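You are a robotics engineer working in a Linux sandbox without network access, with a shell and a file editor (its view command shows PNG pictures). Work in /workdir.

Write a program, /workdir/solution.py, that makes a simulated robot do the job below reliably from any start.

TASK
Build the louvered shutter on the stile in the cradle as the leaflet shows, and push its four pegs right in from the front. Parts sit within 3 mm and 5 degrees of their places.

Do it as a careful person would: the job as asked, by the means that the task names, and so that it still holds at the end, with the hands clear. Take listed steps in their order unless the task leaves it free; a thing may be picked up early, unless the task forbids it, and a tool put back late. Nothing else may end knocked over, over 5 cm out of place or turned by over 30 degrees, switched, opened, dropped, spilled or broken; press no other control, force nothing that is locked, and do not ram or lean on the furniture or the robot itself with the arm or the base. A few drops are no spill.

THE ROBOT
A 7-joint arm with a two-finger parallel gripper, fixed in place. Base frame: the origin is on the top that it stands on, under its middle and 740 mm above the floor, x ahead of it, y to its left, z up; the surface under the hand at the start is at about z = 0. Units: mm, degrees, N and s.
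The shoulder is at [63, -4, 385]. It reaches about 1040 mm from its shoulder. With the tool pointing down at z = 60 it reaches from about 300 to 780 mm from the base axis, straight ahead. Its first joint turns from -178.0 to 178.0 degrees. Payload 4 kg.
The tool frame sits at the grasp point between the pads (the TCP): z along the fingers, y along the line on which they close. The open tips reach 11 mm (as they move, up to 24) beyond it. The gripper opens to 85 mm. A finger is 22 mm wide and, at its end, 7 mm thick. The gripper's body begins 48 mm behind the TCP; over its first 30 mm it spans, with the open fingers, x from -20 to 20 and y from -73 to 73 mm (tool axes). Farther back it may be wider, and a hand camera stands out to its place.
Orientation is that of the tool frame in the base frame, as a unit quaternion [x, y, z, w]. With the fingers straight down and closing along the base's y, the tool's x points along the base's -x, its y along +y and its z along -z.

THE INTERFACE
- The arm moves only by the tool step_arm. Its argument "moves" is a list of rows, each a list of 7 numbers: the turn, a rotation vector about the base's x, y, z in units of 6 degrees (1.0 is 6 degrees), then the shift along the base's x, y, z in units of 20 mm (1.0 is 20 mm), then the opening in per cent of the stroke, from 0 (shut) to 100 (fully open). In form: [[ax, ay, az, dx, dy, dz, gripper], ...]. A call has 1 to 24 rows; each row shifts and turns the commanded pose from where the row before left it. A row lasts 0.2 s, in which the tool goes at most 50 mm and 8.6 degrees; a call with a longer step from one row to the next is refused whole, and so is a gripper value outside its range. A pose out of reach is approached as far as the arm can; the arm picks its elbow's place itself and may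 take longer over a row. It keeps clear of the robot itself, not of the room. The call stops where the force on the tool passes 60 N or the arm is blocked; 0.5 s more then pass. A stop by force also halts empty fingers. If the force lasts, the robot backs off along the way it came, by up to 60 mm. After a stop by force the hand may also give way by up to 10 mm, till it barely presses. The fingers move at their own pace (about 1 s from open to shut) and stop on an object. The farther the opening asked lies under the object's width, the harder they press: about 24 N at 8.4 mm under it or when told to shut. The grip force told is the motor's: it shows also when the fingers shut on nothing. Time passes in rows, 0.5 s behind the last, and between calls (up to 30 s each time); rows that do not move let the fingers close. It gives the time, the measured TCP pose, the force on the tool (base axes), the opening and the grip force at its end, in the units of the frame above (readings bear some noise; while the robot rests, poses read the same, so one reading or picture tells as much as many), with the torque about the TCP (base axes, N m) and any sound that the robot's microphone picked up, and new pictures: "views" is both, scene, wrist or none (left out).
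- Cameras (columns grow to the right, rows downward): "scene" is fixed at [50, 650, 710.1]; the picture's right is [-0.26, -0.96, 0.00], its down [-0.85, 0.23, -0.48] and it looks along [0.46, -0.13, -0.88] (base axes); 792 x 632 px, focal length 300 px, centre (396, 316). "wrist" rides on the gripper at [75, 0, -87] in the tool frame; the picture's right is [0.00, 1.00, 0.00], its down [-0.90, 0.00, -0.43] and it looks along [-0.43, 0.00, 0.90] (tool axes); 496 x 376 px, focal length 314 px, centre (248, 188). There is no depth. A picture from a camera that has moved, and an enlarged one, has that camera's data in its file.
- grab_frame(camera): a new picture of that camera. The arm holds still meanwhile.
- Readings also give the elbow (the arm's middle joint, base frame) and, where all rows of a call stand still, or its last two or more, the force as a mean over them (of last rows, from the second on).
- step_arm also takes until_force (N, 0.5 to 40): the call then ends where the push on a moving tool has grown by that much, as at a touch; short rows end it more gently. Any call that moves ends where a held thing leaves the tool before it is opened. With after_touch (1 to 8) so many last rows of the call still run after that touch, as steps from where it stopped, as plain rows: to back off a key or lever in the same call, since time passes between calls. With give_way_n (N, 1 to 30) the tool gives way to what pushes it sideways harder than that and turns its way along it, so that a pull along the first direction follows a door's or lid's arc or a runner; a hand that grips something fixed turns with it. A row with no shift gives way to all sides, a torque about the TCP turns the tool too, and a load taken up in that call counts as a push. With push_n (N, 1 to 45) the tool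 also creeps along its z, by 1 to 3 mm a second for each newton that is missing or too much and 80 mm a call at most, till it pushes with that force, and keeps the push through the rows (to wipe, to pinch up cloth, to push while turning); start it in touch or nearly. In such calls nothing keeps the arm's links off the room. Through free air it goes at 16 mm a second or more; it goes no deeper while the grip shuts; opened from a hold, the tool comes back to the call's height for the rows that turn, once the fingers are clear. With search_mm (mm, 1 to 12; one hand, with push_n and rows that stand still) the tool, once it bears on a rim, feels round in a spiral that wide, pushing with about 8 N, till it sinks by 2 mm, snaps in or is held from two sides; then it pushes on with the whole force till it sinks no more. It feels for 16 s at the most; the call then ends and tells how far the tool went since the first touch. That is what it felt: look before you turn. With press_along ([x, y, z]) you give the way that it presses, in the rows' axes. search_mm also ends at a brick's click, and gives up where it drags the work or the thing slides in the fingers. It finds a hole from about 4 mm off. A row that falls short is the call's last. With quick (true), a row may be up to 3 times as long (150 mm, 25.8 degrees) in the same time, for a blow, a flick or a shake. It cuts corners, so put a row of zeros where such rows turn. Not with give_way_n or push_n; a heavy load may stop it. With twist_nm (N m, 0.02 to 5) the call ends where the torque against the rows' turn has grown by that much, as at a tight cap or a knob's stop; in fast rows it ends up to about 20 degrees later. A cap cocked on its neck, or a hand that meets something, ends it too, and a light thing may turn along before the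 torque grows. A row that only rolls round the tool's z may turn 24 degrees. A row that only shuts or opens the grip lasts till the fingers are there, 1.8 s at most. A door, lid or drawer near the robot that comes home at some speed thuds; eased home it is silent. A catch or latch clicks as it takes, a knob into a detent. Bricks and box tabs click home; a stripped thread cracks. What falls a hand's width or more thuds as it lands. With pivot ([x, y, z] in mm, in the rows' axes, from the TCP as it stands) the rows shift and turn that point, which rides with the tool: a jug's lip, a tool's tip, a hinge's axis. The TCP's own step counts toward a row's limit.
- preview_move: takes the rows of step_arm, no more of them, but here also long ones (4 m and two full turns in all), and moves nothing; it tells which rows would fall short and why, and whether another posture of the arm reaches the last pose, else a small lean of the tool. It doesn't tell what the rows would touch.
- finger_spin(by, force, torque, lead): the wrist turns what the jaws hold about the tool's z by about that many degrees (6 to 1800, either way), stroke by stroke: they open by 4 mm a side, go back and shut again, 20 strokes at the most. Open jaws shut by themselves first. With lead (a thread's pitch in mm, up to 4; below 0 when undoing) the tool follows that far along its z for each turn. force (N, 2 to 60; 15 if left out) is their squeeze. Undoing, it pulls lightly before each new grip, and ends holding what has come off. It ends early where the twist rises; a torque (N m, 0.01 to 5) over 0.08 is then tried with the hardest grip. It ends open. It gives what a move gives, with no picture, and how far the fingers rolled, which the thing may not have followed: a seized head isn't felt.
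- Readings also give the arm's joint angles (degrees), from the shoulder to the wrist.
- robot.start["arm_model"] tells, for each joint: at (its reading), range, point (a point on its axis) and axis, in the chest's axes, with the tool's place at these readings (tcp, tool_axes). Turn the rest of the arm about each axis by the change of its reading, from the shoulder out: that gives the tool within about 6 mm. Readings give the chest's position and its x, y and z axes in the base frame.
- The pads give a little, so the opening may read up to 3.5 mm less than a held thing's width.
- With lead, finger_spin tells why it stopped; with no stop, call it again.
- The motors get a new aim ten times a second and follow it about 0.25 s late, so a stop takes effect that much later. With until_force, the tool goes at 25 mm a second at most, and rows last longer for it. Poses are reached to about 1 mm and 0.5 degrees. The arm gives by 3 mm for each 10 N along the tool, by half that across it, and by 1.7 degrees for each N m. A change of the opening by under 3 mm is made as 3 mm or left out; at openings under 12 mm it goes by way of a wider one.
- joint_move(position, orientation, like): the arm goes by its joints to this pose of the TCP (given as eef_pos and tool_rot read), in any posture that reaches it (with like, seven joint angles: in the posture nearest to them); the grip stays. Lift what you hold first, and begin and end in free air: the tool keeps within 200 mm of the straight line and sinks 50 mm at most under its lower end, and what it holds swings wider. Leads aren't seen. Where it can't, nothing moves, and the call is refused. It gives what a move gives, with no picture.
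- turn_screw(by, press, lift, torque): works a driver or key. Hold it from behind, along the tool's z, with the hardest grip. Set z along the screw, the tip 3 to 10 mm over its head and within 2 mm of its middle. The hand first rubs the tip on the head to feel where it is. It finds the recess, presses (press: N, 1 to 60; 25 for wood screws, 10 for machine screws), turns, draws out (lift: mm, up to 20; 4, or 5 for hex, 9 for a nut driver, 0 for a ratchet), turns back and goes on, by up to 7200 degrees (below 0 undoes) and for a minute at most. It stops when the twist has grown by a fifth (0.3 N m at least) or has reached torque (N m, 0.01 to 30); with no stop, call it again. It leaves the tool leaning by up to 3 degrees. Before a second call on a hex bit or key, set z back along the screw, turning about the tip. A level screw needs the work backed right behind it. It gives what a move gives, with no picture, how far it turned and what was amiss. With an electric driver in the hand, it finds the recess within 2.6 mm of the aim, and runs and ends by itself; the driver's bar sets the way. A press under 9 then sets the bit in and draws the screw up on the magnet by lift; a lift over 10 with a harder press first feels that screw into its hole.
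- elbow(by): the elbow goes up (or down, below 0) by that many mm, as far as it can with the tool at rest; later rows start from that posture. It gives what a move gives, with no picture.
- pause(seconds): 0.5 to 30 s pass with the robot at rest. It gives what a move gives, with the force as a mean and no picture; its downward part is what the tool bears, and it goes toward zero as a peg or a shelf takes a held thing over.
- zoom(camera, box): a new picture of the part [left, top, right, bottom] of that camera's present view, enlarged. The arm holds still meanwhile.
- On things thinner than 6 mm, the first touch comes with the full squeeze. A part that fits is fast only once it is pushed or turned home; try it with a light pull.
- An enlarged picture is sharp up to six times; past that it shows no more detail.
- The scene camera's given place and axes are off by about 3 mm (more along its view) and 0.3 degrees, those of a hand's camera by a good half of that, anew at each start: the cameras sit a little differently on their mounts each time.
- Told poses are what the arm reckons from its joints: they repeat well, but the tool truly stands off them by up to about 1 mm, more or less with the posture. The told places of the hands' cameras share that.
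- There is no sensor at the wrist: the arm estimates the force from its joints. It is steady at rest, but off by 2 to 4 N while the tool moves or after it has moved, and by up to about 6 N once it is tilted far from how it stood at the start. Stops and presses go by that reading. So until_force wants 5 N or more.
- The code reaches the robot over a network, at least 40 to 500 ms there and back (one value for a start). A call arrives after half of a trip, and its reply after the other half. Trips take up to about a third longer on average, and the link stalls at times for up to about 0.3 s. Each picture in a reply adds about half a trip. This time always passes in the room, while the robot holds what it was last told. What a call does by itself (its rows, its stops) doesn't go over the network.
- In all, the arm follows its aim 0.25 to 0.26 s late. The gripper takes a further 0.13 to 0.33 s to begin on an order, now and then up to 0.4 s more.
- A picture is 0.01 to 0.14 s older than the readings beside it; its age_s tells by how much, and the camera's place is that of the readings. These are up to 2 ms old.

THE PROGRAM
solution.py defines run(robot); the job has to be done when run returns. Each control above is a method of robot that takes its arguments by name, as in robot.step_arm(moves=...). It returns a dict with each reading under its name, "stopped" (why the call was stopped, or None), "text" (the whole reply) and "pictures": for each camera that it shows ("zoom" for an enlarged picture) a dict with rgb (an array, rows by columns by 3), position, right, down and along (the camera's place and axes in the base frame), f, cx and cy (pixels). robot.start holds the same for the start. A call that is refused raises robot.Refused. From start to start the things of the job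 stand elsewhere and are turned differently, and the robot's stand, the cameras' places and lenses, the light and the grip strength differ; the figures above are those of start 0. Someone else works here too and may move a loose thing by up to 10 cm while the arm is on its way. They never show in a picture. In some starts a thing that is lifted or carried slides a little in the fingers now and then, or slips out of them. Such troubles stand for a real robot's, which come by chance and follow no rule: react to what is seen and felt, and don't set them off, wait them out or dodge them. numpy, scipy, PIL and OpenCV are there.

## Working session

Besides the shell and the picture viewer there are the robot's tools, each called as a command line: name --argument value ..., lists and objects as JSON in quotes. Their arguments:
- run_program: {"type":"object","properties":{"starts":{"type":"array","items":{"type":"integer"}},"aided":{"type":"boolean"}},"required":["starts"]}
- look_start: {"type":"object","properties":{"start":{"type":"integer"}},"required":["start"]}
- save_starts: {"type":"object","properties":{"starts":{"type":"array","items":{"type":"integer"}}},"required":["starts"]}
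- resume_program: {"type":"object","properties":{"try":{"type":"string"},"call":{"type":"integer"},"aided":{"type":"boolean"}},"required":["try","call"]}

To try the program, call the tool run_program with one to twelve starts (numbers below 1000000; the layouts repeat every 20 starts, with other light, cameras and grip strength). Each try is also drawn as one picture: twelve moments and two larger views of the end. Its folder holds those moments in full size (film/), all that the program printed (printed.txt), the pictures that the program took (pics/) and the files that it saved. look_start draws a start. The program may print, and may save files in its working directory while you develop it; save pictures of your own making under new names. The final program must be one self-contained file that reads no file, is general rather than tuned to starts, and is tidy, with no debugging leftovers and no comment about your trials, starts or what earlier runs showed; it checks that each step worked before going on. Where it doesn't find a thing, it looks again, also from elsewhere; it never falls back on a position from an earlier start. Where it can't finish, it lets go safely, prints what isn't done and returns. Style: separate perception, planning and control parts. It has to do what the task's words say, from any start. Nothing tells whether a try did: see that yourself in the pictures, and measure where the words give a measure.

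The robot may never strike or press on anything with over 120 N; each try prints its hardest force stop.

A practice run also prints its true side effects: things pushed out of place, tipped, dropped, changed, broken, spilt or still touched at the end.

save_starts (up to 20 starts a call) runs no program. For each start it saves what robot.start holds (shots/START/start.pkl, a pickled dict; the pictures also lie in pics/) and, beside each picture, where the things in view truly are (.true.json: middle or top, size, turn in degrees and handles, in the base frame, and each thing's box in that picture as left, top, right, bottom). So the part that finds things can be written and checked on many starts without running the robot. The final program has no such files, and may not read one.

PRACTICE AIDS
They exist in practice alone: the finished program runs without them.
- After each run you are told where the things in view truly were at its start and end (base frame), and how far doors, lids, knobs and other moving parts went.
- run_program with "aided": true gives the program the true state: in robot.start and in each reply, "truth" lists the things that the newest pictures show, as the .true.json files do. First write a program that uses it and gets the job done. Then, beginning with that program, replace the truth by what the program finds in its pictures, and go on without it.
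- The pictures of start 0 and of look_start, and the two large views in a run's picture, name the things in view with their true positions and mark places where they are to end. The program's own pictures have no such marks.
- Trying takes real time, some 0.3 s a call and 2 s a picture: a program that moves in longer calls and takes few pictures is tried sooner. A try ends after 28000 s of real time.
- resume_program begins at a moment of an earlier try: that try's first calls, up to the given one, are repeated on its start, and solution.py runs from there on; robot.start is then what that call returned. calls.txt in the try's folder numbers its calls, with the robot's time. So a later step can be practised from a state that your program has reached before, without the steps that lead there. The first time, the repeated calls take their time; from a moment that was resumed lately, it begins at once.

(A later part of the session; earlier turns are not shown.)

```bash
cd /workdir && wc -l src/*.py dev/*.py && cat src/a_base.py src/b_parts.py
```

```text
   228 src/a_base.py
   179 src/b_parts.py
   301 src/c_view.py
   298 src/k_kin.py
   189 src/l_grips.py
   139 src/m_arm.py
    85 src/n_look.py
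    78 src/p_hand.py
   149 src/r_job.py
     6 dev/ck.py
    21 dev/dbg.py
    25 dev/env.py
    50 dev/exp1.py
    22 dev/exp2.py
    25 dev/exp3.py
    30 dev/feas.py
    81 dev/hook.py
    40 dev/kin0.py
    24 dev/lean.py
    52 dev/lib0.py
    17 dev/mklay.py
    12 dev/mont.py
    15 dev/ortho.py
    25 dev/rect.py
    52 dev/trips.py
  2143 total
"""Builds a louvered shutter on the cradled stile and pins it with four pegs.

Lengths are in mm and angles in degrees, in the robot's base frame unless a
name says otherwise. The file has four parts: geometry, perception, planning
and control; the job itself comes last.
"""
import functools
import itertools
import re

import cv2
import numpy as np
from scipy.optimize import least_squares
from scipy.spatial import ConvexHull
from scipy.spatial.transform import Rotation

# =============================================================================
# Geometry
# =============================================================================

EX, EY, EZ = np.eye(3)


def unit(vector):
    vector = np.asarray(vector, float)
    return vector / np.linalg.norm(vector, axis=-1, keepdims=True)


def sin(angle):
    return np.sin(np.radians(angle))


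def cos(angle):
    return np.cos(np.radians(angle))


def heading(angle):
    """The level unit vector at this bearing."""
    return np.array([cos(angle), sin(angle), 0.0])


def bearing(vector):
    return float(np.degrees(np.arctan2(vector[1], vector[0])))


def angle_between(first, second):
    return float(np.degrees(np.arccos(np.clip(unit(first) @ unit(second), -1, 1))))


def turn(rotvec):
    """The rotation matrix of a rotation vector."""
    return Rotation.from_rotvec(np.asarray(rotvec, float), degrees=True).as_matrix()


def rotvec_of(matrix):
    return Rotation.from_matrix(matrix).as_rotvec(degrees=True)


def axes_from(z_axis, y_hint):
    """Right-handed axes, as columns, with this z and a y nearest to the hint."""
    z_axis = unit(z_axis)
    y_axis = unit(y_hint - z_axis * (z_axis @ y_hint))
    return np.column_stack([np.cross(y_axis, z_axis), y_axis, z_axis])


class Pose:
    """A place and its axes. `a @ b` chains poses; `a(points)` maps points."""

    def __init__(self, position=(0, 0, 0), axes=None):
        self.p = np.array(position, float)
        self.R = np.eye(3) if axes is None else np.array(axes, float)

    x = property(lambda self: self.R[:, 0])
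    y = property(lambda self: self.R[:, 1])
    z = property(lambda self: self.R[:, 2])

    def __call__(self, points):
        return np.asarray(points, float) @ self.R.T + self.p

    def __matmul__(self, other):
        return Pose(self(other.p), self.R @ other.R)

    def inverse(self):
        return Pose(-self.p @ self.R, self.R.T)

    def local(self, points):
        return (np.asarray(points, float) - self.p) @ self.R

    def shifted(self, shift):
        return Pose(self.p + shift, self.R)

    def turned(self, rotvec, about=None):
        """This pose turned about a point, by default its own origin."""
        about = self.p if about is None else about
        rotation = turn(rotvec)
        return Pose(about + rotation @ (self.p - about), rotation @ self.R)

    def nudged(self, change):
        """This pose after a shift and a turn (six numbers) in its own axes."""
        return self @ Pose(change[:3], turn(change[3:]))

    def reversed(self):
        """This pose after a half turn about its own z."""
        return Pose(self.p, self.R * [-1, -1, 1])

    def toward(self, other, share):
        return Pose(self.p + share * (other.p - self.p),
                    turn(share * rotvec_of(other.R @ self.R.T)) @ self.R)


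class Solid:
    """A union of boxes, each with its middle, half sizes and axes."""

    def __init__(self, centres=(), halves=(), axes=()):
        self.centres, self.halves = np.reshape(centres, (-1, 3)), np.reshape(halves, (-1, 3))
        self.axes = np.reshape(axes, (-1, 3, 3))

    @staticmethod
    def box(xs, ys, zs):
        spans = np.array([xs, ys, zs], float)
        return Solid(spans.mean(axis=1), np.ptp(spans, axis=1) / 2, np.eye(3))

    def __add__(self, other):
        return Solid(np.vstack([self.centres, other.centres]), np.vstack([self.halves, other.halves]),
                     np.concatenate([self.axes, other.axes]))

    def at(self, pose):
        return Solid(pose(self.centres), self.halves, pose.R @ self.axes)

    def grown(self, margin):
        return Solid(self.centres, self.halves + margin, self.axes)

    def near(self, point, radius):
        keep = self._distances(point[None])[:, 0] < radius
        return Solid(self.centres[keep], self.halves[keep], self.axes[keep])

    def _local(self, points):
        return (points[None] - self.centres[:, None]) @ self.axes

    def _distances(self, points):
        beyond = np.abs(self._local(points)) - self.halves[:, None]
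        outside = np.maximum(beyond, 0)
        return np.sqrt(np.einsum("ijk,ijk->ij", outside, outside)) + np.minimum(beyond.max(axis=2), 0)

    def distance(self, points):
        """How far each point lies outside the solid; below zero if inside."""
        return self._distances(points).min(axis=0, initial=1e3)

    def _free_share(self, starts, ends):
        """The share of each straight way that lies before the solid."""
        start = self._local(starts)
        run = self._local(ends) - start
        run[np.abs(run) < 1e-9] = 1e-9
        first, second = (-self.halves[:, None] - start) / run, (self.halves[:, None] - start) / run
        enters, leaves = np.minimum(first, second).max(axis=2), np.maximum(first, second).min(axis=2)
        return np.where((enters < leaves) & (leaves > 0), enters, 1.0).min(axis=0, initial=1.0)

    def hides(self, eye, points):
        """Whether the solid stands between the eye and each point."""
        return self._free_share(eye[None], points) < 1

    def top_under(self, points, ceiling):
        """The height of the solid's top, or of the table, at each point's place."""
        ground = points * [1, 1, 0]
        return ceiling * (1 - self._free_share(ground + ceiling * EZ, ground))

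    def corners(self):
        signs = np.array(list(itertools.product((-1, 1), repeat=3)))
        return self.centres[:, None] + (signs * self.halves[:, None]) @ self.axes.transpose(0, 2, 1)

    def skin(self, spacing):
        """Points all over the surface."""
        clouds = []
        for centre, half, axes in zip(self.centres, self.halves, self.axes):
            ticks = [np.linspace(-1, 1, int(np.ceil(2 * h / spacing)) + 1) for h in half]
            grid = np.stack(np.meshgrid(*ticks), axis=-1).reshape(-1, 3)
            clouds.append(centre + (grid[np.abs(grid).max(axis=1) == 1] * half) @ axes.T)
        return np.vstack(clouds)


class Outline:
    """Sample points along the edges of a part that can show in a picture, in its own frame.

    Each point has its edge's direction, the way out of the part, and the normals of the
    two faces that meet there. It shows where the first face is seen and the second is not.
    """

    def __init__(self, rows=()):
        self.rows = np.reshape(rows, (-1, 16))
        self.points, self.along, self.outward, self.seen, self.unseen = np.split(self.rows[:, :15], 5, axis=1)
        self.rim = self.rows[:, 15] > 0

    def __add__(self, other):
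        return Outline(np.vstack([self.rows, other.rows]))

    def where(self, keep):
        return Outline(self.rows[keep])

    @staticmethod
    def edge(start, end, outward, seen, unseen, rim=False):
        length = np.linalg.norm(end - start)
        along = (end - start) / length
        steps = np.linspace(1.0, length - 1.0, int(np.clip(length / 1.5, 3, 12 + length / 5)))
        return Outline([[*(start + step * along), *along, *outward, *seen, *unseen, rim] for step in steps])

    @staticmethod
    def bar(*sections, bevel=0.0):
        """The silhouette of a convex bar along x, from sections (x, half width, half height)."""
        corners = np.array([[x, y * (width - a), z * (height - b)] for x, width, height in sections
                            for y in (-1, 1) for z in (-1, 1) for a, b in {(bevel, 0), (0, bevel)}], float)
        hull, outline = ConvexHull(corners), Outline()
        for face, neighbours in enumerate(hull.neighbors):
            for other in neighbours:
                seen, unseen = hull.equations[[face, other], :3]
                start, end = corners[np.intersect1d(hull.simplices[face], hull.simplices[other])]
                if seen @ unseen < 0.999 and np.linalg.norm(end - start) > 3:
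                    outline += Outline.edge(start, end, unit(seen + unseen), seen, unseen)
        return outline

    @staticmethod
    def hole(centre, half_a, half_b):
        """The rim of a rectangular hole in a face whose normal is half_a x half_b."""
        normal, outline = unit(np.cross(half_a, half_b)), Outline()
        for out, side in ((half_a, half_b), (-half_a, half_b), (half_b, half_a), (-half_b, half_a)):
            outline += Outline.edge(centre + out - side, centre + out + side, unit(-out), normal, -normal, True)
        return outline


# -----------------------------------------------------------------------------
# The hand, in the tool frame, and the robot's stand, in the base frame.

def tip_reach(opening):
    """How far the fingertips reach beyond the TCP; they move on arcs."""
    return np.sqrt(57.15 ** 2 - (opening / 2 - 5.5) ** 2) - 32.65


def strut(start, end, half_x, half_y):
    """A box that runs between two (y, z) points of the tool's middle plane."""
    start, end = np.array([0, *start], float), np.array([0, *end], float)
    axes = axes_from(end - start, np.cross(end - start, EX))
    return Solid((start + end) / 2, [half_x, half_y, np.linalg.norm(end - start) / 2], axes)


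def finger_solids(opening):
    """The two fingers' ends, and their links."""
    gap, tip = opening / 2, tip_reach(opening)
    end = Solid.box((-11, 11), (gap, gap + 7), (tip - 37.5, tip))
    end += Solid.box((-7.5, 7.5), (gap + 6, gap + 13.5), (tip - 40, tip - 5))
    links = strut((gap + 8, tip - 9), (gap + 26, tip - 52), 7.5, 5)
    links += Solid.box((-14, 14), (gap, gap + 31), (tip - 60, tip - 41))
    links += strut((gap + 25, tip - 54), (53 + opening / 6, -84), 17, 7)
    links += strut((gap + 7, tip - 47), (13, -75), 19, 6)
    opposite = Pose(axes=turn(180 * EZ))
    return end + end.at(opposite), links + links.at(opposite)


PALM = (Solid.box((-20, 20), (-60, 60), (-95, -70)) + Solid.box((-20, 20), (-25, 25), (-70, -48))
        + Solid.box((-38, 38), (-22, 22), (-170, -88)) + Solid.box((-25, 25), (-42, 42), (-170, -80))
        + Solid.box((-57, -30), (-18, 18), (-125, -83)) + Solid.box((30, 78), (-46, 46), (-172, -135)))
CAMERA_PLACE = np.array([75.0, 0.0, -87.0])
HAND_CAMERA = Solid.box((-13, 13), (-13, 13), (-26, 1)).at(Pose(CAMERA_PLACE, turn(-25.5 * EY)))
STAND = (Solid.box((-90, 120), (-130, 190), (78, 100)) + Solid.box((-100, 100), (-100, 100), (0, 80))
         + Solid.box((12, 108), (-48, 48), (100, 440)) + Solid.box((-85, -25), (110, 190), (100, 900)))


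def hand_solid(opening):
    return sum(finger_solids(opening), Solid())


@functools.lru_cache(maxsize=None)
def hand_skin(opening):
    ends, links = finger_solids(opening)
    return np.vstack([ends.skin(5.0), links.skin(10.0), (PALM + HAND_CAMERA).skin(20.0)])


# -----------------------------------------------------------------------------
# The parts. Each has its origin in its middle (a peg: in the middle of its head),
# x along it (a peg: toward its tip), and z up as it lies on the table.

SLOT_X, SLOT_ANGLE, SLOT_DEPTH = (np.arange(10) - 4.5) * 29.0, 35.0, 12.0
MORTISE_X, PEG_HOLE_DEPTH = np.array([-172.0, 172.0]), 17.0


class Pattern:
    """How a thing is told from above, on a map with cells of some size at one of some levels.

    `face` and `around` are rectangles (x0, x1, y0, y1) that do and don't have its colour.
    """

    def __init__(self, colour, levels, face, around, cell=3.0, reversible=True):
        self.colour, self.levels, self.face, self.around = colour, levels, face, around
        self.cell, self.reversible = cell, reversible


class Kind:
    """A kind of part: how many there are, its shape and its look."""

    def __init__(self, name, count, solid, outline, pattern):
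        self.name, self.count, self.solid, self.outline, self.pattern = name, count, solid, outline, pattern
        self.half = solid.halves[0]
        self.width = 2 * self.half[1]
        self.skin = solid.skin(8.0)
        self.underside = self.skin[self.skin[:, 2] < 0]


def centred(half_x, half_y, half_z):
    return Solid.box((-half_x, half_x), (-half_y, half_y), (-half_z, half_z))


def margins(x0, x1, half_y, gap=2.0, width=5.0):
    """Four strips round a rectangle."""
    return [(x0, x1, half_y + gap, half_y + gap + width), (x0, x1, -half_y - gap - width, -half_y - gap),
            (x0 - gap - width, x0 - gap, -half_y, half_y), (x1 + gap, x1 + gap + width, -half_y, half_y)]


def stile_outline(up):
    """A stile with its slots facing up (1) or down (-1)."""
    outline = Outline.bar((-195, 15, 18), (195, 15, 18), bevel=0.8)
    if up > 0:
        outline = outline.where(outline.points[:, 2] > 5)
    for x in MORTISE_X:
        for side in (-1, 1):
            centre = np.array([x, 15 * side, up * (18 - PEG_HOLE_DEPTH)])
            outline += Outline.hole(centre, 3.6 * side * EZ, 3.6 * EX)
    return outline


def slotted_face():
    outline = Outline()
    for x in SLOT_X:
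        outline += Outline.hole(np.array([x, 0, 18]), 16.35 * heading(SLOT_ANGLE), 3.3 * heading(SLOT_ANGLE + 90))
    for x in MORTISE_X:
        outline += Outline.hole(np.array([x, 0, 18]), 14.35 * EX, 5.3 * EY)
    return outline


def slot_patches():
    """Small squares that lie within the slots and mortises."""
    spots = [x * EX + step * heading(SLOT_ANGLE) for x in SLOT_X for step in np.linspace(-13, 13, 7)]
    spots += [(x + step) * EX for x in MORTISE_X for step in np.linspace(-11, 11, 12)]
    return [(x - 1.8, x + 1.8, y - 1.8, y + 1.8) for x, y, _ in spots]


def rail_outline():
    outline = Outline.bar((-62, 22.5, 15), (62, 22.5, 15), bevel=0.8)
    outline += Outline.bar((-89, 12.5, 3.5), (-87.5, 14, 5), (87.5, 14, 5), (89, 12.5, 3.5))
    for x in (-62 - PEG_HOLE_DEPTH, 62 + PEG_HOLE_DEPTH):
        for side in (-1, 1):
            outline += Outline.hole(np.array([x, 0, 5 * side]), 3.8 * side * EX, 3.8 * EY)
    return outline


LOWER_STILE = Kind("lower stile", 1, centred(195, 15, 18), stile_outline(1) + slotted_face(),
                   Pattern("bright", [54], [(-194, 194, -14, 14)], slot_patches()))
UPPER_STILE = Kind("upper stile", 1, centred(195, 15, 18), stile_outline(-1),
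                   Pattern("cream", [28], [(-193, 193, -12, 12), (-193, -180, -12, 12), (180, 193, -12, 12)],
                           margins(-195, 195, 15, gap=7)))
RAIL = Kind("rail", 2, centred(62, 22.5, 15) + centred(89, 14, 5), rail_outline(),
            Pattern("cream", [22], [(-60, 60, -20, 20), (62, 86, -12, 12), (-86, -62, -12, 12)],
                    margins(-89, 89, 22.5, gap=6)))
SLAT = Kind("slat", 10, centred(73.5, 16, 3),
            Outline.bar((-73.5, 14.5, 1.5), (-72, 16, 3), (72, 16, 3), (73.5, 14.5, 1.5)),
            Pattern("yellow", [16, 5, 40], [(-72, 72, -15, 15)], margins(-73.5, 73.5, 16)))
PEG = Kind("peg", 4, centred(8, 8, 8) + Solid.box((0, 38), (-3.25, 3.25), (-3.25, 3.25)),
           Outline.bar((-8, 8, 8), (8, 8, 8)) + Outline.bar((0, 3.25, 3.25), (38, 3.25, 3.25)),
           Pattern("brown", [9], [(-7, 7, -7, 7), (9, 37, -2.5, 2.5)],
                   margins(-8, 38, 8, gap=4) + [(14, 38, 6, 11), (14, 38, -11, -6)], 2.0, False))

# The cradle, with the two sticks that are fixed beside it, in the lower stile's frame: -y is the front.
CRADLE = sum([Solid.box((-215, 215), (-40, 40), (-36, -18)), Solid.box((-211, 211), (-16, 16), (-18, -6))]
             + [Solid.box((x - 25, x + 25), (-33, 33), (-18, 8)) for x in (-100, 100)]
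             + [Solid.box((-341, 281), (y - 6.5, y + 6.5), (-36, -24)) for y in (-113, -193)], Solid())

# The leaflet on its stand, from the middle of its lower edge; it leans toward y.
LEAFLET = (Solid.box((-218, 218), (-5, 12), (0, 315)).at(Pose(axes=turn(-30 * EX)))
           + Solid.box((-218, 218), (100, 190), (0, 180)))
LEAFLET_FOOT = Pattern("white", [0], [(-208, 208, 3, 12)],
                       [(-208, 208, -12, -3), (218, 232, 0, 8), (-232, -218, 0, 8)], reversible=False)


class Part:
    """A part of some kind at a pose."""

    def __init__(self, kind, pose):
        self.kind, self.pose = kind, pose

    @property
    def solid(self):
        return self.kind.solid.at(self.pose)

    def stances(self):
        """The poses that describe this part equally well, with the same side up."""
        return [self.pose, self.pose.reversed()] if self.kind.pattern.reversible else [self.pose]


def settled(kind, pose, ground):
    """The pose in which a part rests on the ground's solids when laid at this place and bearing."""
    level = Pose(pose.p * [1, 1, 0], turn(bearing(pose.x) * EZ))
    points = kind.underside
    inset = points - np.clip(points, -3.0, 3.0)
    lifts = ground.near(level.p, 220).top_under(level(inset), 70.0) - points[:, 2]
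    slopes = np.linspace(-0.5, 0.5, 201)
    heights = (lifts - slopes[:, None] * points[:, 0]).max(axis=1)
    best = (heights + np.abs(slopes)).argmin()
    return level.shifted(heights[best] * EZ).turned(-np.degrees(np.arctan(slopes[best])) * level.y)
```

```bash
cd /workdir && cat src/r_job.py src/p_hand.py
```

```text
# =============================================================================
# The job
# =============================================================================


class Builder:
    """The steps of the leaflet."""

    def __init__(self, robot):
        self.world = World()
        planner = Planner(Kinematics(robot.start), self.world)
        self.arm, self.handling = Arm(robot, planner), Handling(planner)
        self.lookout = Lookout(self.arm)
        self.porter = Porter(self.arm, self.handling, self.lookout)

    def sight(self, part, spot):
        """Sees the held part and a built one round a spot in one picture; returns the built one's pose."""
        arm, held = self.arm, self.arm.carried
        ends = held.kind.solid.corners().reshape(-1, 3)
        ends[:, 0] = np.maximum(ends[:, 0], -10)
        view = arm.view(np.vstack([held.pose(ends), spot + 30 * np.array([self.world.stile.x, -self.world.stile.x])]))
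        self.porter.check_hold(view)
        fit = fit_placed([view], part, self.world.solid(part) + arm.carried.solid)
        return fit.pose if fit.support > 0.4 else part.pose

    def stand_in_stile(self, aim_for, depth):
        """Brings the held part over its hole from the front and lowers it by the hole's depth.

        `aim_for` gives the part's final pose for a pose of the lower stile.
        """
        arm, stile = self.arm, self.world.stile
        aside = -22 * stile.y
        for attempt in range(3):
            seat = aim_for(stile)
            standoff = arm.holding_at(seat.shifted((depth + 10) * EZ + aside))
            arm.move(standoff) if attempt else arm.travel(standoff)
            seat = aim_for(self.sight(self.world.built[0], stile([stile.local(seat.p)[0], 0, 18])))
            arm.move(*(arm.holding_at(seat.shifted((depth + height) * EZ)) for height in (10, 4)), step=8)
            arm.move(arm.steered(arm.holding_at(seat.shifted((depth + 2) * EZ))))
            arm.feel(arm.steered(arm.holding_at(seat.shifted(-0.3 * EZ))), step=3)
            if arm.carried.pose.p[2] < seat.p[2] + min(4, depth - 4):
                return
            arm.move(arm.holding_at(seat.shifted((depth + 10) * EZ)))
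        raise Setback(f"the {arm.held.kind.name} does not go in")

    def let_go(self, seat):
        """Leaves the held part in its seat and backs away."""
        arm = self.arm
        self.world.built.append(Part(arm.release(RELEASE_SLACK).kind, seat))
        arm.move(arm.aim.shifted(-12 * arm.aim.z), arm.aim.shifted(-45 * arm.aim.z), step=12)

    def fetch_for(self, kind, grips, seats, lead_in):
        """Fetches a part in a grip that suits one of the seats, and returns that seat's index."""
        self.porter.fetch(kind, self.handling.usable(grips, seats, lead_in))
        grip_pose = self.arm.held.pose.inverse()
        return np.argmin([self.handling.seat_cost(grip_pose, kind.width + 6, seat, lead_in) for seat in seats])

    def set_rail(self, mortise):
        seats = rail_seats(self.world.stile, mortise)
        side = self.fetch_for(RAIL, RAIL_GRIPS, seats, 40 * EZ)
        self.stand_in_stile(lambda stile: rail_seats(stile, mortise)[side], 27)
        self.let_go(seats[side])

    def set_slat(self, slot):
        arm, seat = self.arm, slat_seat(self.world.stile, slot)
        self.porter.fetch(SLAT, [self.handling.slat_grip(slot)])

        def aim_for(stile):
            return self.handling.slat_release(stile, slot, arm.held.pose.inverse())[1]

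        self.stand_in_stile(aim_for, SLOT_DEPTH - (aim_for(self.world.stile).p[2] - seat.p[2]))
        self.let_go(seat)

    def sight_rails(self, seat):
        """Takes the held upper stile past both rails; returns its seat as the hand camera sees it."""
        arm, stile, shifts = self.arm, self.world.stile, []
        for rail in self.world.built[1:3]:
            tool = arm.holding_at(seat.shifted(42 * EZ - 50 * stile.y))
            camera = tool @ arm.camera
            seen = camera.p + camera.z * (seat.p[2] - camera.p[2]) / camera.z[2]
            tool = tool.shifted(((rail.pose.p - seen) @ stile.x) * stile.x)
            arm.move(tool, step=45) if shifts else arm.travel(tool)
            view = arm.view()
            self.porter.check_hold(view)
            fit = fit_placed([view], rail, self.world.solid(rail) + arm.carried.solid)
            shifts.append((fit.pose.p - rail.pose.p) * [1, 1, 0] * (fit.support > 0.4))
        twist = np.degrees((shifts[1] - shifts[0]) @ stile.y / np.ptp(MORTISE_X))
        return seat.shifted(np.mean(shifts, axis=0)).turned(twist * EZ)

    def comb(self, seat, side):
        """Nudges the slats that lean to one side upright, with the flank of the held upper stile."""
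        arm, stile = self.arm, self.world.stile
        away = side * stile.R @ heading(SLOT_ANGLE + 90)
        touch = arm.holding_at(seat.shifted(4.5 * EZ + side * COMB_OFFSET * stile.y))
        beside = touch.shifted(13 * away)
        arm.move(arm.aim.shifted((beside.p[2] + 36 - arm.aim.p[2]) * EZ), beside.shifted(36 * EZ), beside)
        arm.move(arm.steered(touch), step=1.2)
        arm.move(beside, beside.shifted(36 * EZ), step=12)

    def lower_stile(self, seat):
        """Lowers the held upper stile toward its seat, and returns how far above it it stops."""
        arm = self.arm
        arm.move(*(arm.holding_at(seat.shifted(height * EZ)) for height in (38, 32)), step=12)
        arm.move(arm.steered(arm.holding_at(seat.shifted(30 * EZ))))
        arm.feel(arm.steered(arm.holding_at(seat.shifted(-0.5 * EZ))), step=3)
        return arm.carried.pose.p[2] - seat.p[2]

    def set_upper_stile(self):
        arm, stile = self.arm, self.world.stile
        seats = stile_seats(stile)
        seat = self.sight_rails(seats[self.fetch_for(UPPER_STILE, STILE_GRIPS, seats, 45 * EZ)])
        for side in (1, -1):
            self.comb(seat, side)
        if self.lower_stile(seat) > 3:
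            raise Setback("the upper stile does not go on")
        self.let_go(seats[0])

    def steps(self):
        """The job as a list of named steps."""
        return ([("finding the parts", self.lookout.first_survey)]
                + [(f"rail {i + 1}", functools.partial(self.set_rail, i)) for i in range(2)]
                + [(f"slat {i + 1}", functools.partial(self.set_slat, i)) for i in range(10)]
                + [("upper stile", self.set_upper_stile)])

    def recover(self):
        """Gets the hand clear and looks at the table anew."""
        arm = self.arm
        arm.move(arm.aim.shifted(50 * EZ))
        self.lookout.survey()

    def attempt(self, name, step):
        for attempt in range(4):
            try:
                if attempt and self.world.built:
                    self.recover()
                step()
                return True
            except Setback as setback:
                print(f"{name}: {setback}")
        return False


def run(robot):
    builder = Builder(robot)
    steps = builder.steps()
    for index, (name, step) in enumerate(steps):
        if not builder.attempt(name, step):
            print("Not done:", ", ".join(name for name, _ in steps[index:]))
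            return
class Porter:
    """Picks parts up and lays them down."""

    def __init__(self, arm, handling, lookout):
        self.arm, self.handling, self.lookout, self.world = arm, handling, lookout, handling.world

    def fetch(self, kind, grips):
        """Gets a part of this kind into one of the grips, by way of a better place if need be."""
        arm, parts = self.arm, self.world.all_of(kind)
        if arm.held is not None:
            plan = self.handling.best_rest(arm.carried, [Pick(arm.carried, arm.carried.pose, arm.grip, 0.0)], grips)
            if plan is None:
                raise Setback(f"no place to lay the {kind.name} down")
            parts = [self.lay(plan[1])]
        if not parts:
            raise Setback(f"no {kind.name} is to be seen")
        picks = self.handling.picks([part for part in parts if kind is not SLAT or part.pose.p[2] > 30], grips)
        if not picks or picks[0].cost > 4:
            pick, rest = self.handling.transfer(parts, grips)
            self.take(pick)
            picks = self.handling.picks([self.lay(rest)], grips)
        if not picks:
            raise Setback(f"the {kind.name} lies badly")
        self.take(picks[0])

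    def take(self, pick):
        """Looks at the part from just above, grips it and lifts it."""
        arm, part, grip = self.arm, pick.part, pick.grip
        obstacles = self.world.solid(part)
        views = self.lookout.view_ends(part) if part.kind is UPPER_STILE else []
        arm.travel(pick.hover, grip.opening)
        views.append(arm.view())
        fit = fit_lying(views, part.kind, pick.stance, obstacles, (12.0, 6.0, 3.0, 1.5, 0.7)[len(views) == 1:])
        if fit.support < 0.5:
            raise Setback(f"the {part.kind.name} is not where it was")
        part.pose = fit.pose
        pick = self.handling.pick(part, fit.pose, grip, obstacles)
        if not np.isfinite(pick.cost):
            raise Setback(f"the {part.kind.name} can't be gripped as planned")
        if np.linalg.norm(pick.hover.p - arm.aim.p) > 3:
            arm.move(pick.hover)
        if arm.feel(pick.tool) > 3:
            raise Setback(f"something is in the way of the fingers at the {part.kind.name}")
        if not grip.width - 5 < arm.set_opening(0) < grip.opening - 5:
            arm.set_opening(grip.opening)
            raise Setback(f"the fingers missed the {part.kind.name}")
        self.world.loose.remove(part)
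        arm.held = Part(part.kind, grip.closed.inverse().shifted(arm.pose.local(pick.tool.p) * [1, 0, 1]))
        arm.grip, arm.held_width = grip, arm.width
        arm.move(pick.hover.shifted(10 * EZ))

    def check_hold(self, view):
        """Finds how the part sits in the fingers now."""
        arm = self.arm
        fit = fit_held([view], arm.held, arm.pose, self.world.solid())
        if fit.support < 0.35:
            raise Setback(f"the {arm.held.kind.name} has shifted in the fingers")
        arm.held.pose = arm.pose.inverse() @ fit.pose

    def lay(self, rest):
        """Lays the held part down, and returns it as it lies."""
        arm, ground = self.arm, self.world.solid()
        hover = arm.holding_at(rest.shifted(max(35.0, 55.0 - rest.p[2] + arm.held.kind.half[2]) * EZ))
        arm.travel(hover)
        view = arm.view()
        self.check_hold(view)
        if arm.held.kind is SLAT and rest.p[2] > 30:
            stage = self.world.all_of(UPPER_STILE)[0]
            if fit_placed([view], stage, self.world.solid(stage) + arm.carried.solid).support < 0.4:
                raise Setback("the upper stile is not where it was")
        arm.feel(arm.holding_at(rest.shifted(0.3 * EZ)))
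        part = arm.release(10)
        part.pose = settled(part.kind, part.pose, ground)
        self.world.loose.append(part)
        arm.move(hover)
        return part
```

```bash
cd /workdir && ls runs/019_start0 | head -80; cat runs/019_start0/log.txt | cut -c1-260 | head -150
```

```text
calls.txt
ck_upperstile.pkl
f327_lying_upper.jpg
f332_built_rail.jpg
f332_held_upper.jpg
f334_built_rail.jpg
f334_held_upper.jpg
film
film.png
log.txt
peek_0_-70.png
peek_0_70.png
peek_1_-70.png
peek_1_70.png
peek_2_-70.png
peek_2_70.png
pics
printed.txt
solution.py
[317 678] ===== upper stile
[318 678] jm [-31.  36. -10. 108.   1.  54. -10.] [-30.  36.  -8. 108.  -0.  54.  -8.]
[319 682] jm [-101.   29.    0.  132.    0.   29.    0.] [-100.   28.    1.  132.   -1.   29.    1.]
[320 688] travel [  14. -247.  153.] err [-0.   0.2 -0.2] q [-100   28    1  132   -1   29    1]
[322 688] jm [-61.  29.   1. 129.  -0.  25.   1.] [-63.  29.  -1. 129.   1.  25.  -1.]
[323 691] jm [-23.  30.   0. 125.   0.  20.   0.] [-24.  30.  -0. 125.   1.  20.  -1.]
[323 694] travel [ 399. -144.  157.] err [ 0.8 -0.4 -0. ] q [-24  30   0 125   1  20  -1]
[325 694] jm [-27.  49.   0. 127.  34.  31.   5.] [-27.  49.   1. 127.  33.  31.   6.]
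[326 699] travel [ 217. -181.   77.] err [ 0.4  0.2 -0.1] q [-27  49   1 127  33  31   6]
[327 699] fit lying upper stile [0.76 0.75 0.  ] rv [ 0.    0.   -0.07] sup 0.94 n 394
[328 703] feel -0.0 err [ 0.6 -0.7 -0.2] F [ 2.6 -0.1  2.1] T [-0.05, 0.05, 0.08]
[329 705] opening 0 -> 30.0 grip 23.9
[331 706] jm [ 40.  20.   0. 123.  25.  59.  33.] [ 39.  20.  -1. 123.  25.  59.  32.]
[331 711] travel [314.  69. 258.] err [ 0.5  0.2 -0.3] q [ 39  20  -1 123  25  59  32]
[332 711] fit held upper stile [-1.87  1.02  0.6 ] rv [-0.28 -0.16 -0.06] sup 1.00 n 120
[332 711] fit built rail [-0.52 -0.35 -0.43] rv [-0.01  0.    0.  ] sup 0.91 n 70
[334 714] fit held upper stile [2.05 0.2  0.31] rv [ 0.17  0.12 -0.14] sup 0.97 n 116
[334 714] fit built rail [-0.88  0.4  -0.11] rv [0.02 0.   0.  ] sup 0.95 n 92
[338 721] LEAN 0 n [-8.  -1.7 -9.3 -4.8 -8.9 -0.7 -0.8 -0.9 -4.3 -2. ] w [ 0.  -0.2 -0.5 -0.3 -0.4  0.8  0.8  0.5  0.1  0.8] cnt [ 0 20 24 34 39 36 44 22 35 31]
[346 735] LEAN 1 n [-8.  -0.5 -0.1  3.3  0.9 -0.2  0.3  0.9  0.8  1.1] w [ 0.  -1.6 -1.2 -1.5 -1.2 -0.7 -0.1 -0.3 -0.5  0.1] cnt [ 0 35 35 37 22 31 67 39 35 33]
[354 750] LEAN 2 n [-8.  -1.6 -1.6 -4.6 -1.6 -1.5 -1.2 -1.3 -1.5 -1.3] w [ 0.  -0.2 -0.3 -0.6 -0.4  0.   0.2  0.4 -0.2  0.4] cnt [ 0 19 21 32 27 33 41 20 26 28]
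[358 760] STOP stopped in row 10: the force on the tool changed by as much as was asked; the commanded pose now lies on the row's line, as far along as the tool got F [-0.8, -0.4, 2.7]
[359 762] STOP stopped in row 3: the force on the tool changed by as much as was asked; the commanded pose now lies on the row's line, as far along as the tool got F [-0.2, -0.4, -0.1]
[359 762] feel 10.6 err [-1.2  0.1  9.8] F [-0.2 -0.4 -0.1] T [-0.24, 0.11, 0.12]
[359 762] PRINT Traceback (most recent call last):
  File "solution.py", line 1743, in run
    if not builder.attempt(name,step): print('FAILED at',name); break
           ~~~~~~~~~~~~~~~^^^^^^^^^^^
  File "solution.py", line 1779, in <lambda>
    Builder.attempt=lambda s,name,step: (step(),True)[1]
                                         ~~~~^^
  File "solution.py", line 1612, in set_upper_stile
    raise Setback("the upper stile does not go on")
<run_path>.Setback: the upper stile does not go on

[359 762] PRINT calls 359 time 761.5
```

```bash
cd /workdir && cat src/c_view.py
```

```text
# =============================================================================
# Perception
# =============================================================================

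CHANNELS = np.array([[1 / 3, 1 / 3, 1 / 3], [0.8, 0.0, -0.8], [1.0, -1.0, 0.0]], np.float32)


class View:
    """A picture with its camera, corrected by the camera's measured mounting error."""

    def __init__(self, picture, mount=Pose(), hand=Solid()):
        self.rgb = np.asarray(picture["rgb"], np.float32)
        self.channels = self.rgb @ CHANNELS.T
        self.told = Pose(picture["position"], axes_from(picture["along"], np.asarray(picture["down"])))
        self.camera = self.told @ mount
        self.f = picture["f"]
        self.centre = np.array([picture["cx"], picture["cy"]])
        self.size = np.array(self.rgb.shape[1::-1])
        self.clear = self.free_of(hand.grown(1.5))

    def remount(self, mount):
        self.camera = self.told @ mount

    def project(self, points, camera=None):
        local = (camera or self.camera).local(points)
        return self.centre + self.f * local[..., :2] / np.maximum(local[..., 2:], 1.0)

    def inside(self, pixels, margin=2.0):
        return np.all((pixels > margin) & (pixels < self.size - margin), axis=-1)

    def box_round(self, points, camera):
        """The part of the picture, of the same shape, that shows the points to this camera with a margin."""
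        pixels = self.project(points, camera)
        size = self.size * np.clip(((np.ptp(pixels, axis=0) + 16) / self.size).max(), 1 / 5, 1)
        corner = np.clip((pixels.min(axis=0) + pixels.max(axis=0) - size) / 2, 0, self.size - size)
        return [int(round(value)) for value in (*corner, *(corner + size))]

    def free_of(self, solid):
        """A map of the picture that is 0 where the solid shows and 1 elsewhere."""
        free = np.ones(self.rgb.shape[:2], np.uint8)
        for corners in solid.corners():
            if self.camera.local(corners)[:, 2].min() > 5:
                cv2.fillConvexPoly(free, cv2.convexHull(self.project(corners).astype(np.int32)), 0)
        return free.astype(np.float32)

    @staticmethod
    def sample(image, pixels):
        """Values of the picture, or of a map of its size, at a 2-D array of pixels."""
        grid = np.asarray(pixels, np.float32) - 0.5
        return cv2.remap(image, grid[..., 0], grid[..., 1], cv2.INTER_LINEAR, borderMode=cv2.BORDER_REPLICATE)

    def shows(self, points, obstacles=Solid()):
        """Whether each point lies in the picture, hidden by neither the hand nor the obstacles."""
        pixels = self.project(points)
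        clear = self.sample(self.clear, pixels[None])[0] > 0.99
        return self.inside(pixels, 3) & clear & ~obstacles.grown(-0.9).hides(self.camera.p, points)


class EdgeMatches:
    """Where the edges of a part, expected at a pose, really lie in a view.

    `lighter` says that the part is lighter than what lies behind it; holes are always darker.
    """

    MIN_CONTRAST = 4.0
    BLEED = 0.36  # Pixels by which the lighter side of a strong edge spreads into the darker.

    def __init__(self, view, kind, pose, reach, obstacles, lighter):
        outline = kind.outline
        sight = unit(pose.local(view.camera.p) - outline.points)
        outline = outline.where((np.sum(sight * outline.seen, axis=1) > 0.25 * outline.rim)
                                & (np.sum(sight * outline.unseen, axis=1) <= 0))
        outline = outline.where(view.shows(pose(outline.points), obstacles + kind.solid.at(pose)))
        self.view, self.outline, self.expected = view, outline, len(outline.points)
        self.found, self.across, self.scale = np.empty((0, 2)), np.empty((0, 2)), np.empty(0)
        if self.expected:
            self._search(pose, reach, outline.rim | lighter)

    def _search(self, pose, reach, darker_outside):
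        view, outline = self.view, self.outline
        points = pose(outline.points)
        pixels = view.project(points)
        along = unit(view.project(points + outline.along @ pose.R.T) - pixels)
        across = along[:, ::-1] * [1, -1]
        outward = view.project(points + outline.outward @ pose.R.T) - pixels
        across *= np.where(np.sum(across * outward, axis=1) < 0, -1, 1)[:, None]
        scale = view.f / view.camera.local(points)[:, 2]
        span = max(1.5, reach * np.median(scale))
        offsets = np.arange(-np.ceil(span) - 2, np.ceil(span) + 2.1, 0.5)
        line = pixels[:, None] + offsets[None, :, None] * across[:, None]
        width = np.clip(0.6 * np.median(scale), 0.7, 4.0)
        profile = np.mean([view.sample(view.channels, line + k * width * along[:, None])
                           for k in (-1, -0.5, 0, 0.5, 1)], axis=0)
        slope = cv2.GaussianBlur(np.gradient(profile, 0.5, axis=1), (7, 1), 1.2)
        strength = np.linalg.norm(slope, axis=2)
        usable = (slope[..., 0] * darker_outside[:, None] <= 0) & view.inside(line, 1)
        score = np.where(usable & (view.sample(view.clear, line) > 0.5), strength, 0.0)
        peaks = np.zeros_like(score, bool)
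        peaks[:, 2:-2] = (strength[:, 2:-2] >= strength[:, 1:-3]) & (strength[:, 2:-2] > strength[:, 3:-1])
        merit = np.where(peaks, np.sqrt(score) * np.exp(-0.5 * (offsets / span) ** 2), 0.0)
        best = np.clip(merit.argmax(axis=1), 1, len(offsets) - 2)
        rows = np.arange(len(best))
        before, top, after = (strength[rows, best + k] for k in (-1, 0, 1))
        shift = np.clip(0.5 * (before - after) / np.minimum(before - 2 * top + after, -1e-6), -1, 1)
        good = (merit[rows, best] > 0) & (top > self.MIN_CONTRAST)
        inner, outer = (profile[rows, np.clip(best + k, 0, len(offsets) - 1), 0] + 1 for k in (-4, 4))
        bleed = self.BLEED * np.tanh(np.log(inner / outer))
        self.found = (pixels + (offsets[best] + 0.5 * shift - bleed)[:, None] * across)[good]
        self.outline, self.across, self.scale = outline.where(good), across[good], scale[good]

    def misses(self, pose, camera=None):
        """How far, in pixels, each edge point at this pose lies from its match."""
        pixels = self.view.project(pose(self.outline.points), camera)
        return np.sum((pixels - self.found) * self.across, axis=1)


def robust(misses, worth=60):
    """Residuals that discount outliers and together count as no more than `worth` readings."""
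    return np.sign(misses) * np.sqrt(np.log1p(misses ** 2) * min(1.0, worth / len(misses)))


class Fit:
    """A part's pose, refined from a guess until its outline lies on the pictures' edges.

    `freedom` gives, for the part's three shifts and three turns, how far the guess may be
    off; zero holds that coordinate. `support` is the share of the visible outline that
    ends up on an edge, and `count` the number of points that do.
    """

    def __init__(self, views, kind, guess, freedom, reaches=(4.0, 2.0, 0.8), obstacles=Solid(), lighter=False):
        freedom = np.asarray(freedom, float)
        free, change = freedom > 0, np.zeros(6)
        self.pose, self.support, self.count = guess, 0.0, 0
        for reach in reaches:
            self.matches = [EdgeMatches(view, kind, self.pose, reach, obstacles, lighter) for view in views]
            if sum(len(m.found) for m in self.matches) < 8:
                return
            noise = np.concatenate([np.maximum(0.4, 0.15 * reach * m.scale) for m in self.matches])

            def residuals(values):
                change[free] = values
                pose = guess.nudged(change)
                misses = np.concatenate([m.misses(pose) for m in self.matches])
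                return np.concatenate([robust(misses / noise), values / freedom[free]])

            change[free] = least_squares(residuals, change[free], x_scale=freedom[free], max_nfev=20, ftol=1e-4).x
            self.pose = guess.nudged(change)
        self.close = [np.abs(m.misses(self.pose)) < np.maximum(0.9, 0.3 * m.scale) for m in self.matches]
        self.count = int(sum(close.sum() for close in self.close))
        self.support = self.count / max(1, sum(m.expected for m in self.matches))


def calibrate(views, stile):
    """The hand camera's mounting error and the lower stile's pose, from several views of it."""
    fits = [Fit([view], LOWER_STILE, stile, (5, 5, 5, 0.5, 0.5, 1), lighter=True) for view in views]
    matches = [fit.matches[0] for fit in fits if fit.support > 0.5]
    doubt = np.array([2, 2, 2, 0.2, 0.2, 0.2, 10, 10, 0.5, 0.05, 0.05, 2])

    def residuals(values):
        mount, pose = Pose().nudged(values[:6]), stile.nudged(values[6:])
        return np.concatenate([values / doubt]
                              + [robust(m.misses(pose, m.view.told @ mount) / 1.5) for m in matches])

    values = least_squares(residuals, np.zeros(12), x_scale=doubt).x
    return Pose().nudged(values[:6]), stile.nudged(values[6:])


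# -----------------------------------------------------------------------------
# Finding parts from above.

def ramp(values, low, high):
    return np.clip((values - low) / (high - low), 0, 1)


def colour_map(rgb, colour, table):
    """How well each pixel, from 0 to 1, has the named colour, judged against the table's."""
    relative = (cv2.GaussianBlur(rgb, (3, 3), 0.6) + 1) / table.astype(np.float32)
    total = relative.sum(axis=2)
    light = np.log(total / 3)
    warm, red = ((relative[..., 0] - relative[..., channel]) / total for channel in (2, 1))
    if colour == "bright":
        return ramp(light, 0.0, 1.0)
    if colour == "cream":
        return ramp(light, 0.2, 0.5) * ramp(warm, 0.17, 0.12)
    if colour == "white":
        return ramp(light, 0.3, 0.6) * ramp(warm, 0.08, 0.05)
    if colour == "yellow":
        return ramp(light, 0.0, 0.3) * ramp(warm, 0.1, 0.17)
    if colour == "brown":
        return ramp(light, 0.65, 0.4) * ramp(red, 0.025, 0.06)
    return ramp(light, 0.4, 0.25) * ramp(warm, 0.08, 0.05)


def table_colour(view):
    """The commonest dark grey in a view of the table."""
    pixels = view.rgb[view.clear > 0]
    light = pixels.mean(axis=1)
    grey = np.ptp(pixels, axis=1) < 0.3 * light
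    return np.median(pixels[grey & (light < 1.25 * np.percentile(light[grey], 30))], axis=0)


class Plan:
    """A map, seen from above, of where the views show a pattern's colour at some level."""

    def __init__(self, views, pattern, table, level, centre, radius, obstacles=Solid()):
        ticks = np.arange(-radius, radius, pattern.cell)
        self.pattern = pattern
        self.points = np.stack(np.meshgrid(centre[0] + ticks, centre[1] + ticks, [level]), axis=-1)[:, :, 0]
        total, weight = np.zeros((2, len(ticks), len(ticks)), np.float32)
        for view in views:
            pixels = view.project(self.points)
            steep = unit(view.camera.p - self.points)[..., 2] ** 4
            share = view.inside(pixels) * view.sample(view.clear * view.free_of(obstacles), pixels) * steep
            total += share * view.sample(colour_map(view.rgb, pattern.colour, table), pixels)
            weight += share
        self.likeness = (total / np.maximum(weight, 0.01) - 0.5) * (weight > 0.01)

    def _kernel(self, patches, angle, size):
        cell = self.pattern.cell
        ticks = (np.arange(2 * size + 1) - size) * cell
        x = ticks[None] * cos(angle) + ticks[:, None] * sin(angle)
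        y = ticks[:, None] * cos(angle) - ticks[None] * sin(angle)
        kernel = np.zeros(x.shape, np.float32)
        for x0, x1, y0, y1 in patches:
            cover = ramp(np.minimum(np.minimum(x - x0, x1 - x), np.minimum(y - y0, y1 - y)) / cell, -0.5, 0.5)
            kernel += cover / cover.sum() / len(patches)
        return kernel

    def candidates(self, least, most):
        """Scores, from 0 to 1, and poses at which the map looks like the pattern, best first."""
        pattern = self.pattern
        extent = np.abs(pattern.face + pattern.around).max()
        size = int(1.2 * extent / pattern.cell) + 1
        best, angles = np.zeros((2, *self.likeness.shape), np.float32)
        for angle in np.arange(0, 180 if pattern.reversible else 360, np.degrees(2 * pattern.cell / extent)):
            kernel = self._kernel(pattern.face, angle, size) - self._kernel(pattern.around, angle, size)
            score = cv2.filter2D(self.likeness, -1, kernel, borderType=cv2.BORDER_CONSTANT)
            angles[score > best] = angle
            best = np.maximum(best, score)
        peaks = np.argwhere((best > least) & (best == cv2.dilate(best, np.ones((9, 9)))))
        peaks = sorted(map(tuple, peaks), key=lambda peak: -best[peak])[:most]
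        return [(best[peak], Pose(self.points[peak], turn(angles[peak] * EZ))) for peak in peaks]


def find_lower_stile(view, centre, robot_place):
    """The pose of the stile in the cradle, with its front (-y) away from the robot, or None."""
    plan = Plan([view], LOWER_STILE.pattern, table_colour(view), 54, centre, 420)
    fits = [Fit([view], LOWER_STILE, pose.shifted(-18 * EZ), (5, 5, 0, 0, 0, 1.5), lighter=True)
            for _, pose in plan.candidates(0.1, 4)]
    fits = [fit for fit in fits if fit.support > 0.55 and fit.count > 150]
    if not fits:
        return None
    pose = max(fits, key=lambda fit: fit.support).pose
    return pose if pose.local(robot_place)[1] > 0 else pose.reversed()


def find_leaflet(views, table, stile):
    """The pose of the leaflet's lower edge, which faces the cradle, or None."""
    plan = Plan(views, LEAFLET_FOOT, table, 0, stile([150, 150, 0]), 480, STAND)
    return next((pose for _, pose in plan.candidates(0.55, 8) if pose.local(stile.p)[1] < 0), None)


def fit_lying(views, kind, guess, ground, reaches=(4.0, 2.0, 0.8)):
    """The fit of a part that lies on the ground's solids near a guess, askew if nothing else fits."""
    fit = Fit(views, kind, settled(kind, guess, ground), (5, 5, 0, 0, 0, 5), reaches[:-1], ground)
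    fit = Fit(views, kind, settled(kind, fit.pose, ground), (2, 2, 0, 0, 0, 1), reaches[-2:], ground)
    if fit.support > 0.55:
        return fit
    askew = Fit(views, kind, fit.pose, (3, 3, 3, 8, 3, 3), reaches, ground)
    return askew if askew.support > fit.support + 0.15 else fit


def fit_held(views, held, tool, obstacles):
    """The fit of a held part, which can slide and turn only in the plane of the pads."""
    freedom = (3, 0.3, 2, 0.5, 3, 0.4)
    if abs(held.pose.y[1]) < 0.5:
        freedom = (0.3, 3, 2, 5, 1, 1)
    return Fit(views, held.kind, tool @ held.pose, freedom, (4.0, 1.5, 0.7), obstacles)


def fit_placed(views, part, obstacles):
    """The fit of a part that is in its known place, which shows the small errors of the hand's pose there."""
    shifts = 1.5 - 0.8 * np.abs(part.pose.R[2])
    return Fit(views, part.kind, part.pose, (*shifts, *(0.1 * np.abs(part.pose.R[2]))), (3.0, 1.2, 0.6), obstacles)


def find_parts(views, kind, count, table, centre, ground, hidden):
    """Up to `count` loose parts of a kind; the hidden solids are left out of the pictures."""
    guesses = [guess for level in kind.pattern.levels
               for guess in Plan(views, kind.pattern, table, level, centre, 660, hidden).candidates(0.5, count + 4)]
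    found = []
    for score, guess in sorted(guesses, key=lambda guess: -guess[0]):
        if any(part.solid.distance(guess.p[None] * [1, 1, 0] + part.pose.p * EZ)[0] < 0
               and (kind is PEG or abs(part.pose.x @ guess.x) > 0.95) for _, part in found):
            continue
        fit = fit_lying(views, kind, guess, ground)
        if score + fit.support > 1.15:
            found.append((score + fit.support, Part(kind, fit.pose)))
    return [part for _, part in sorted(found, key=lambda item: -item[0])[:count]]
```

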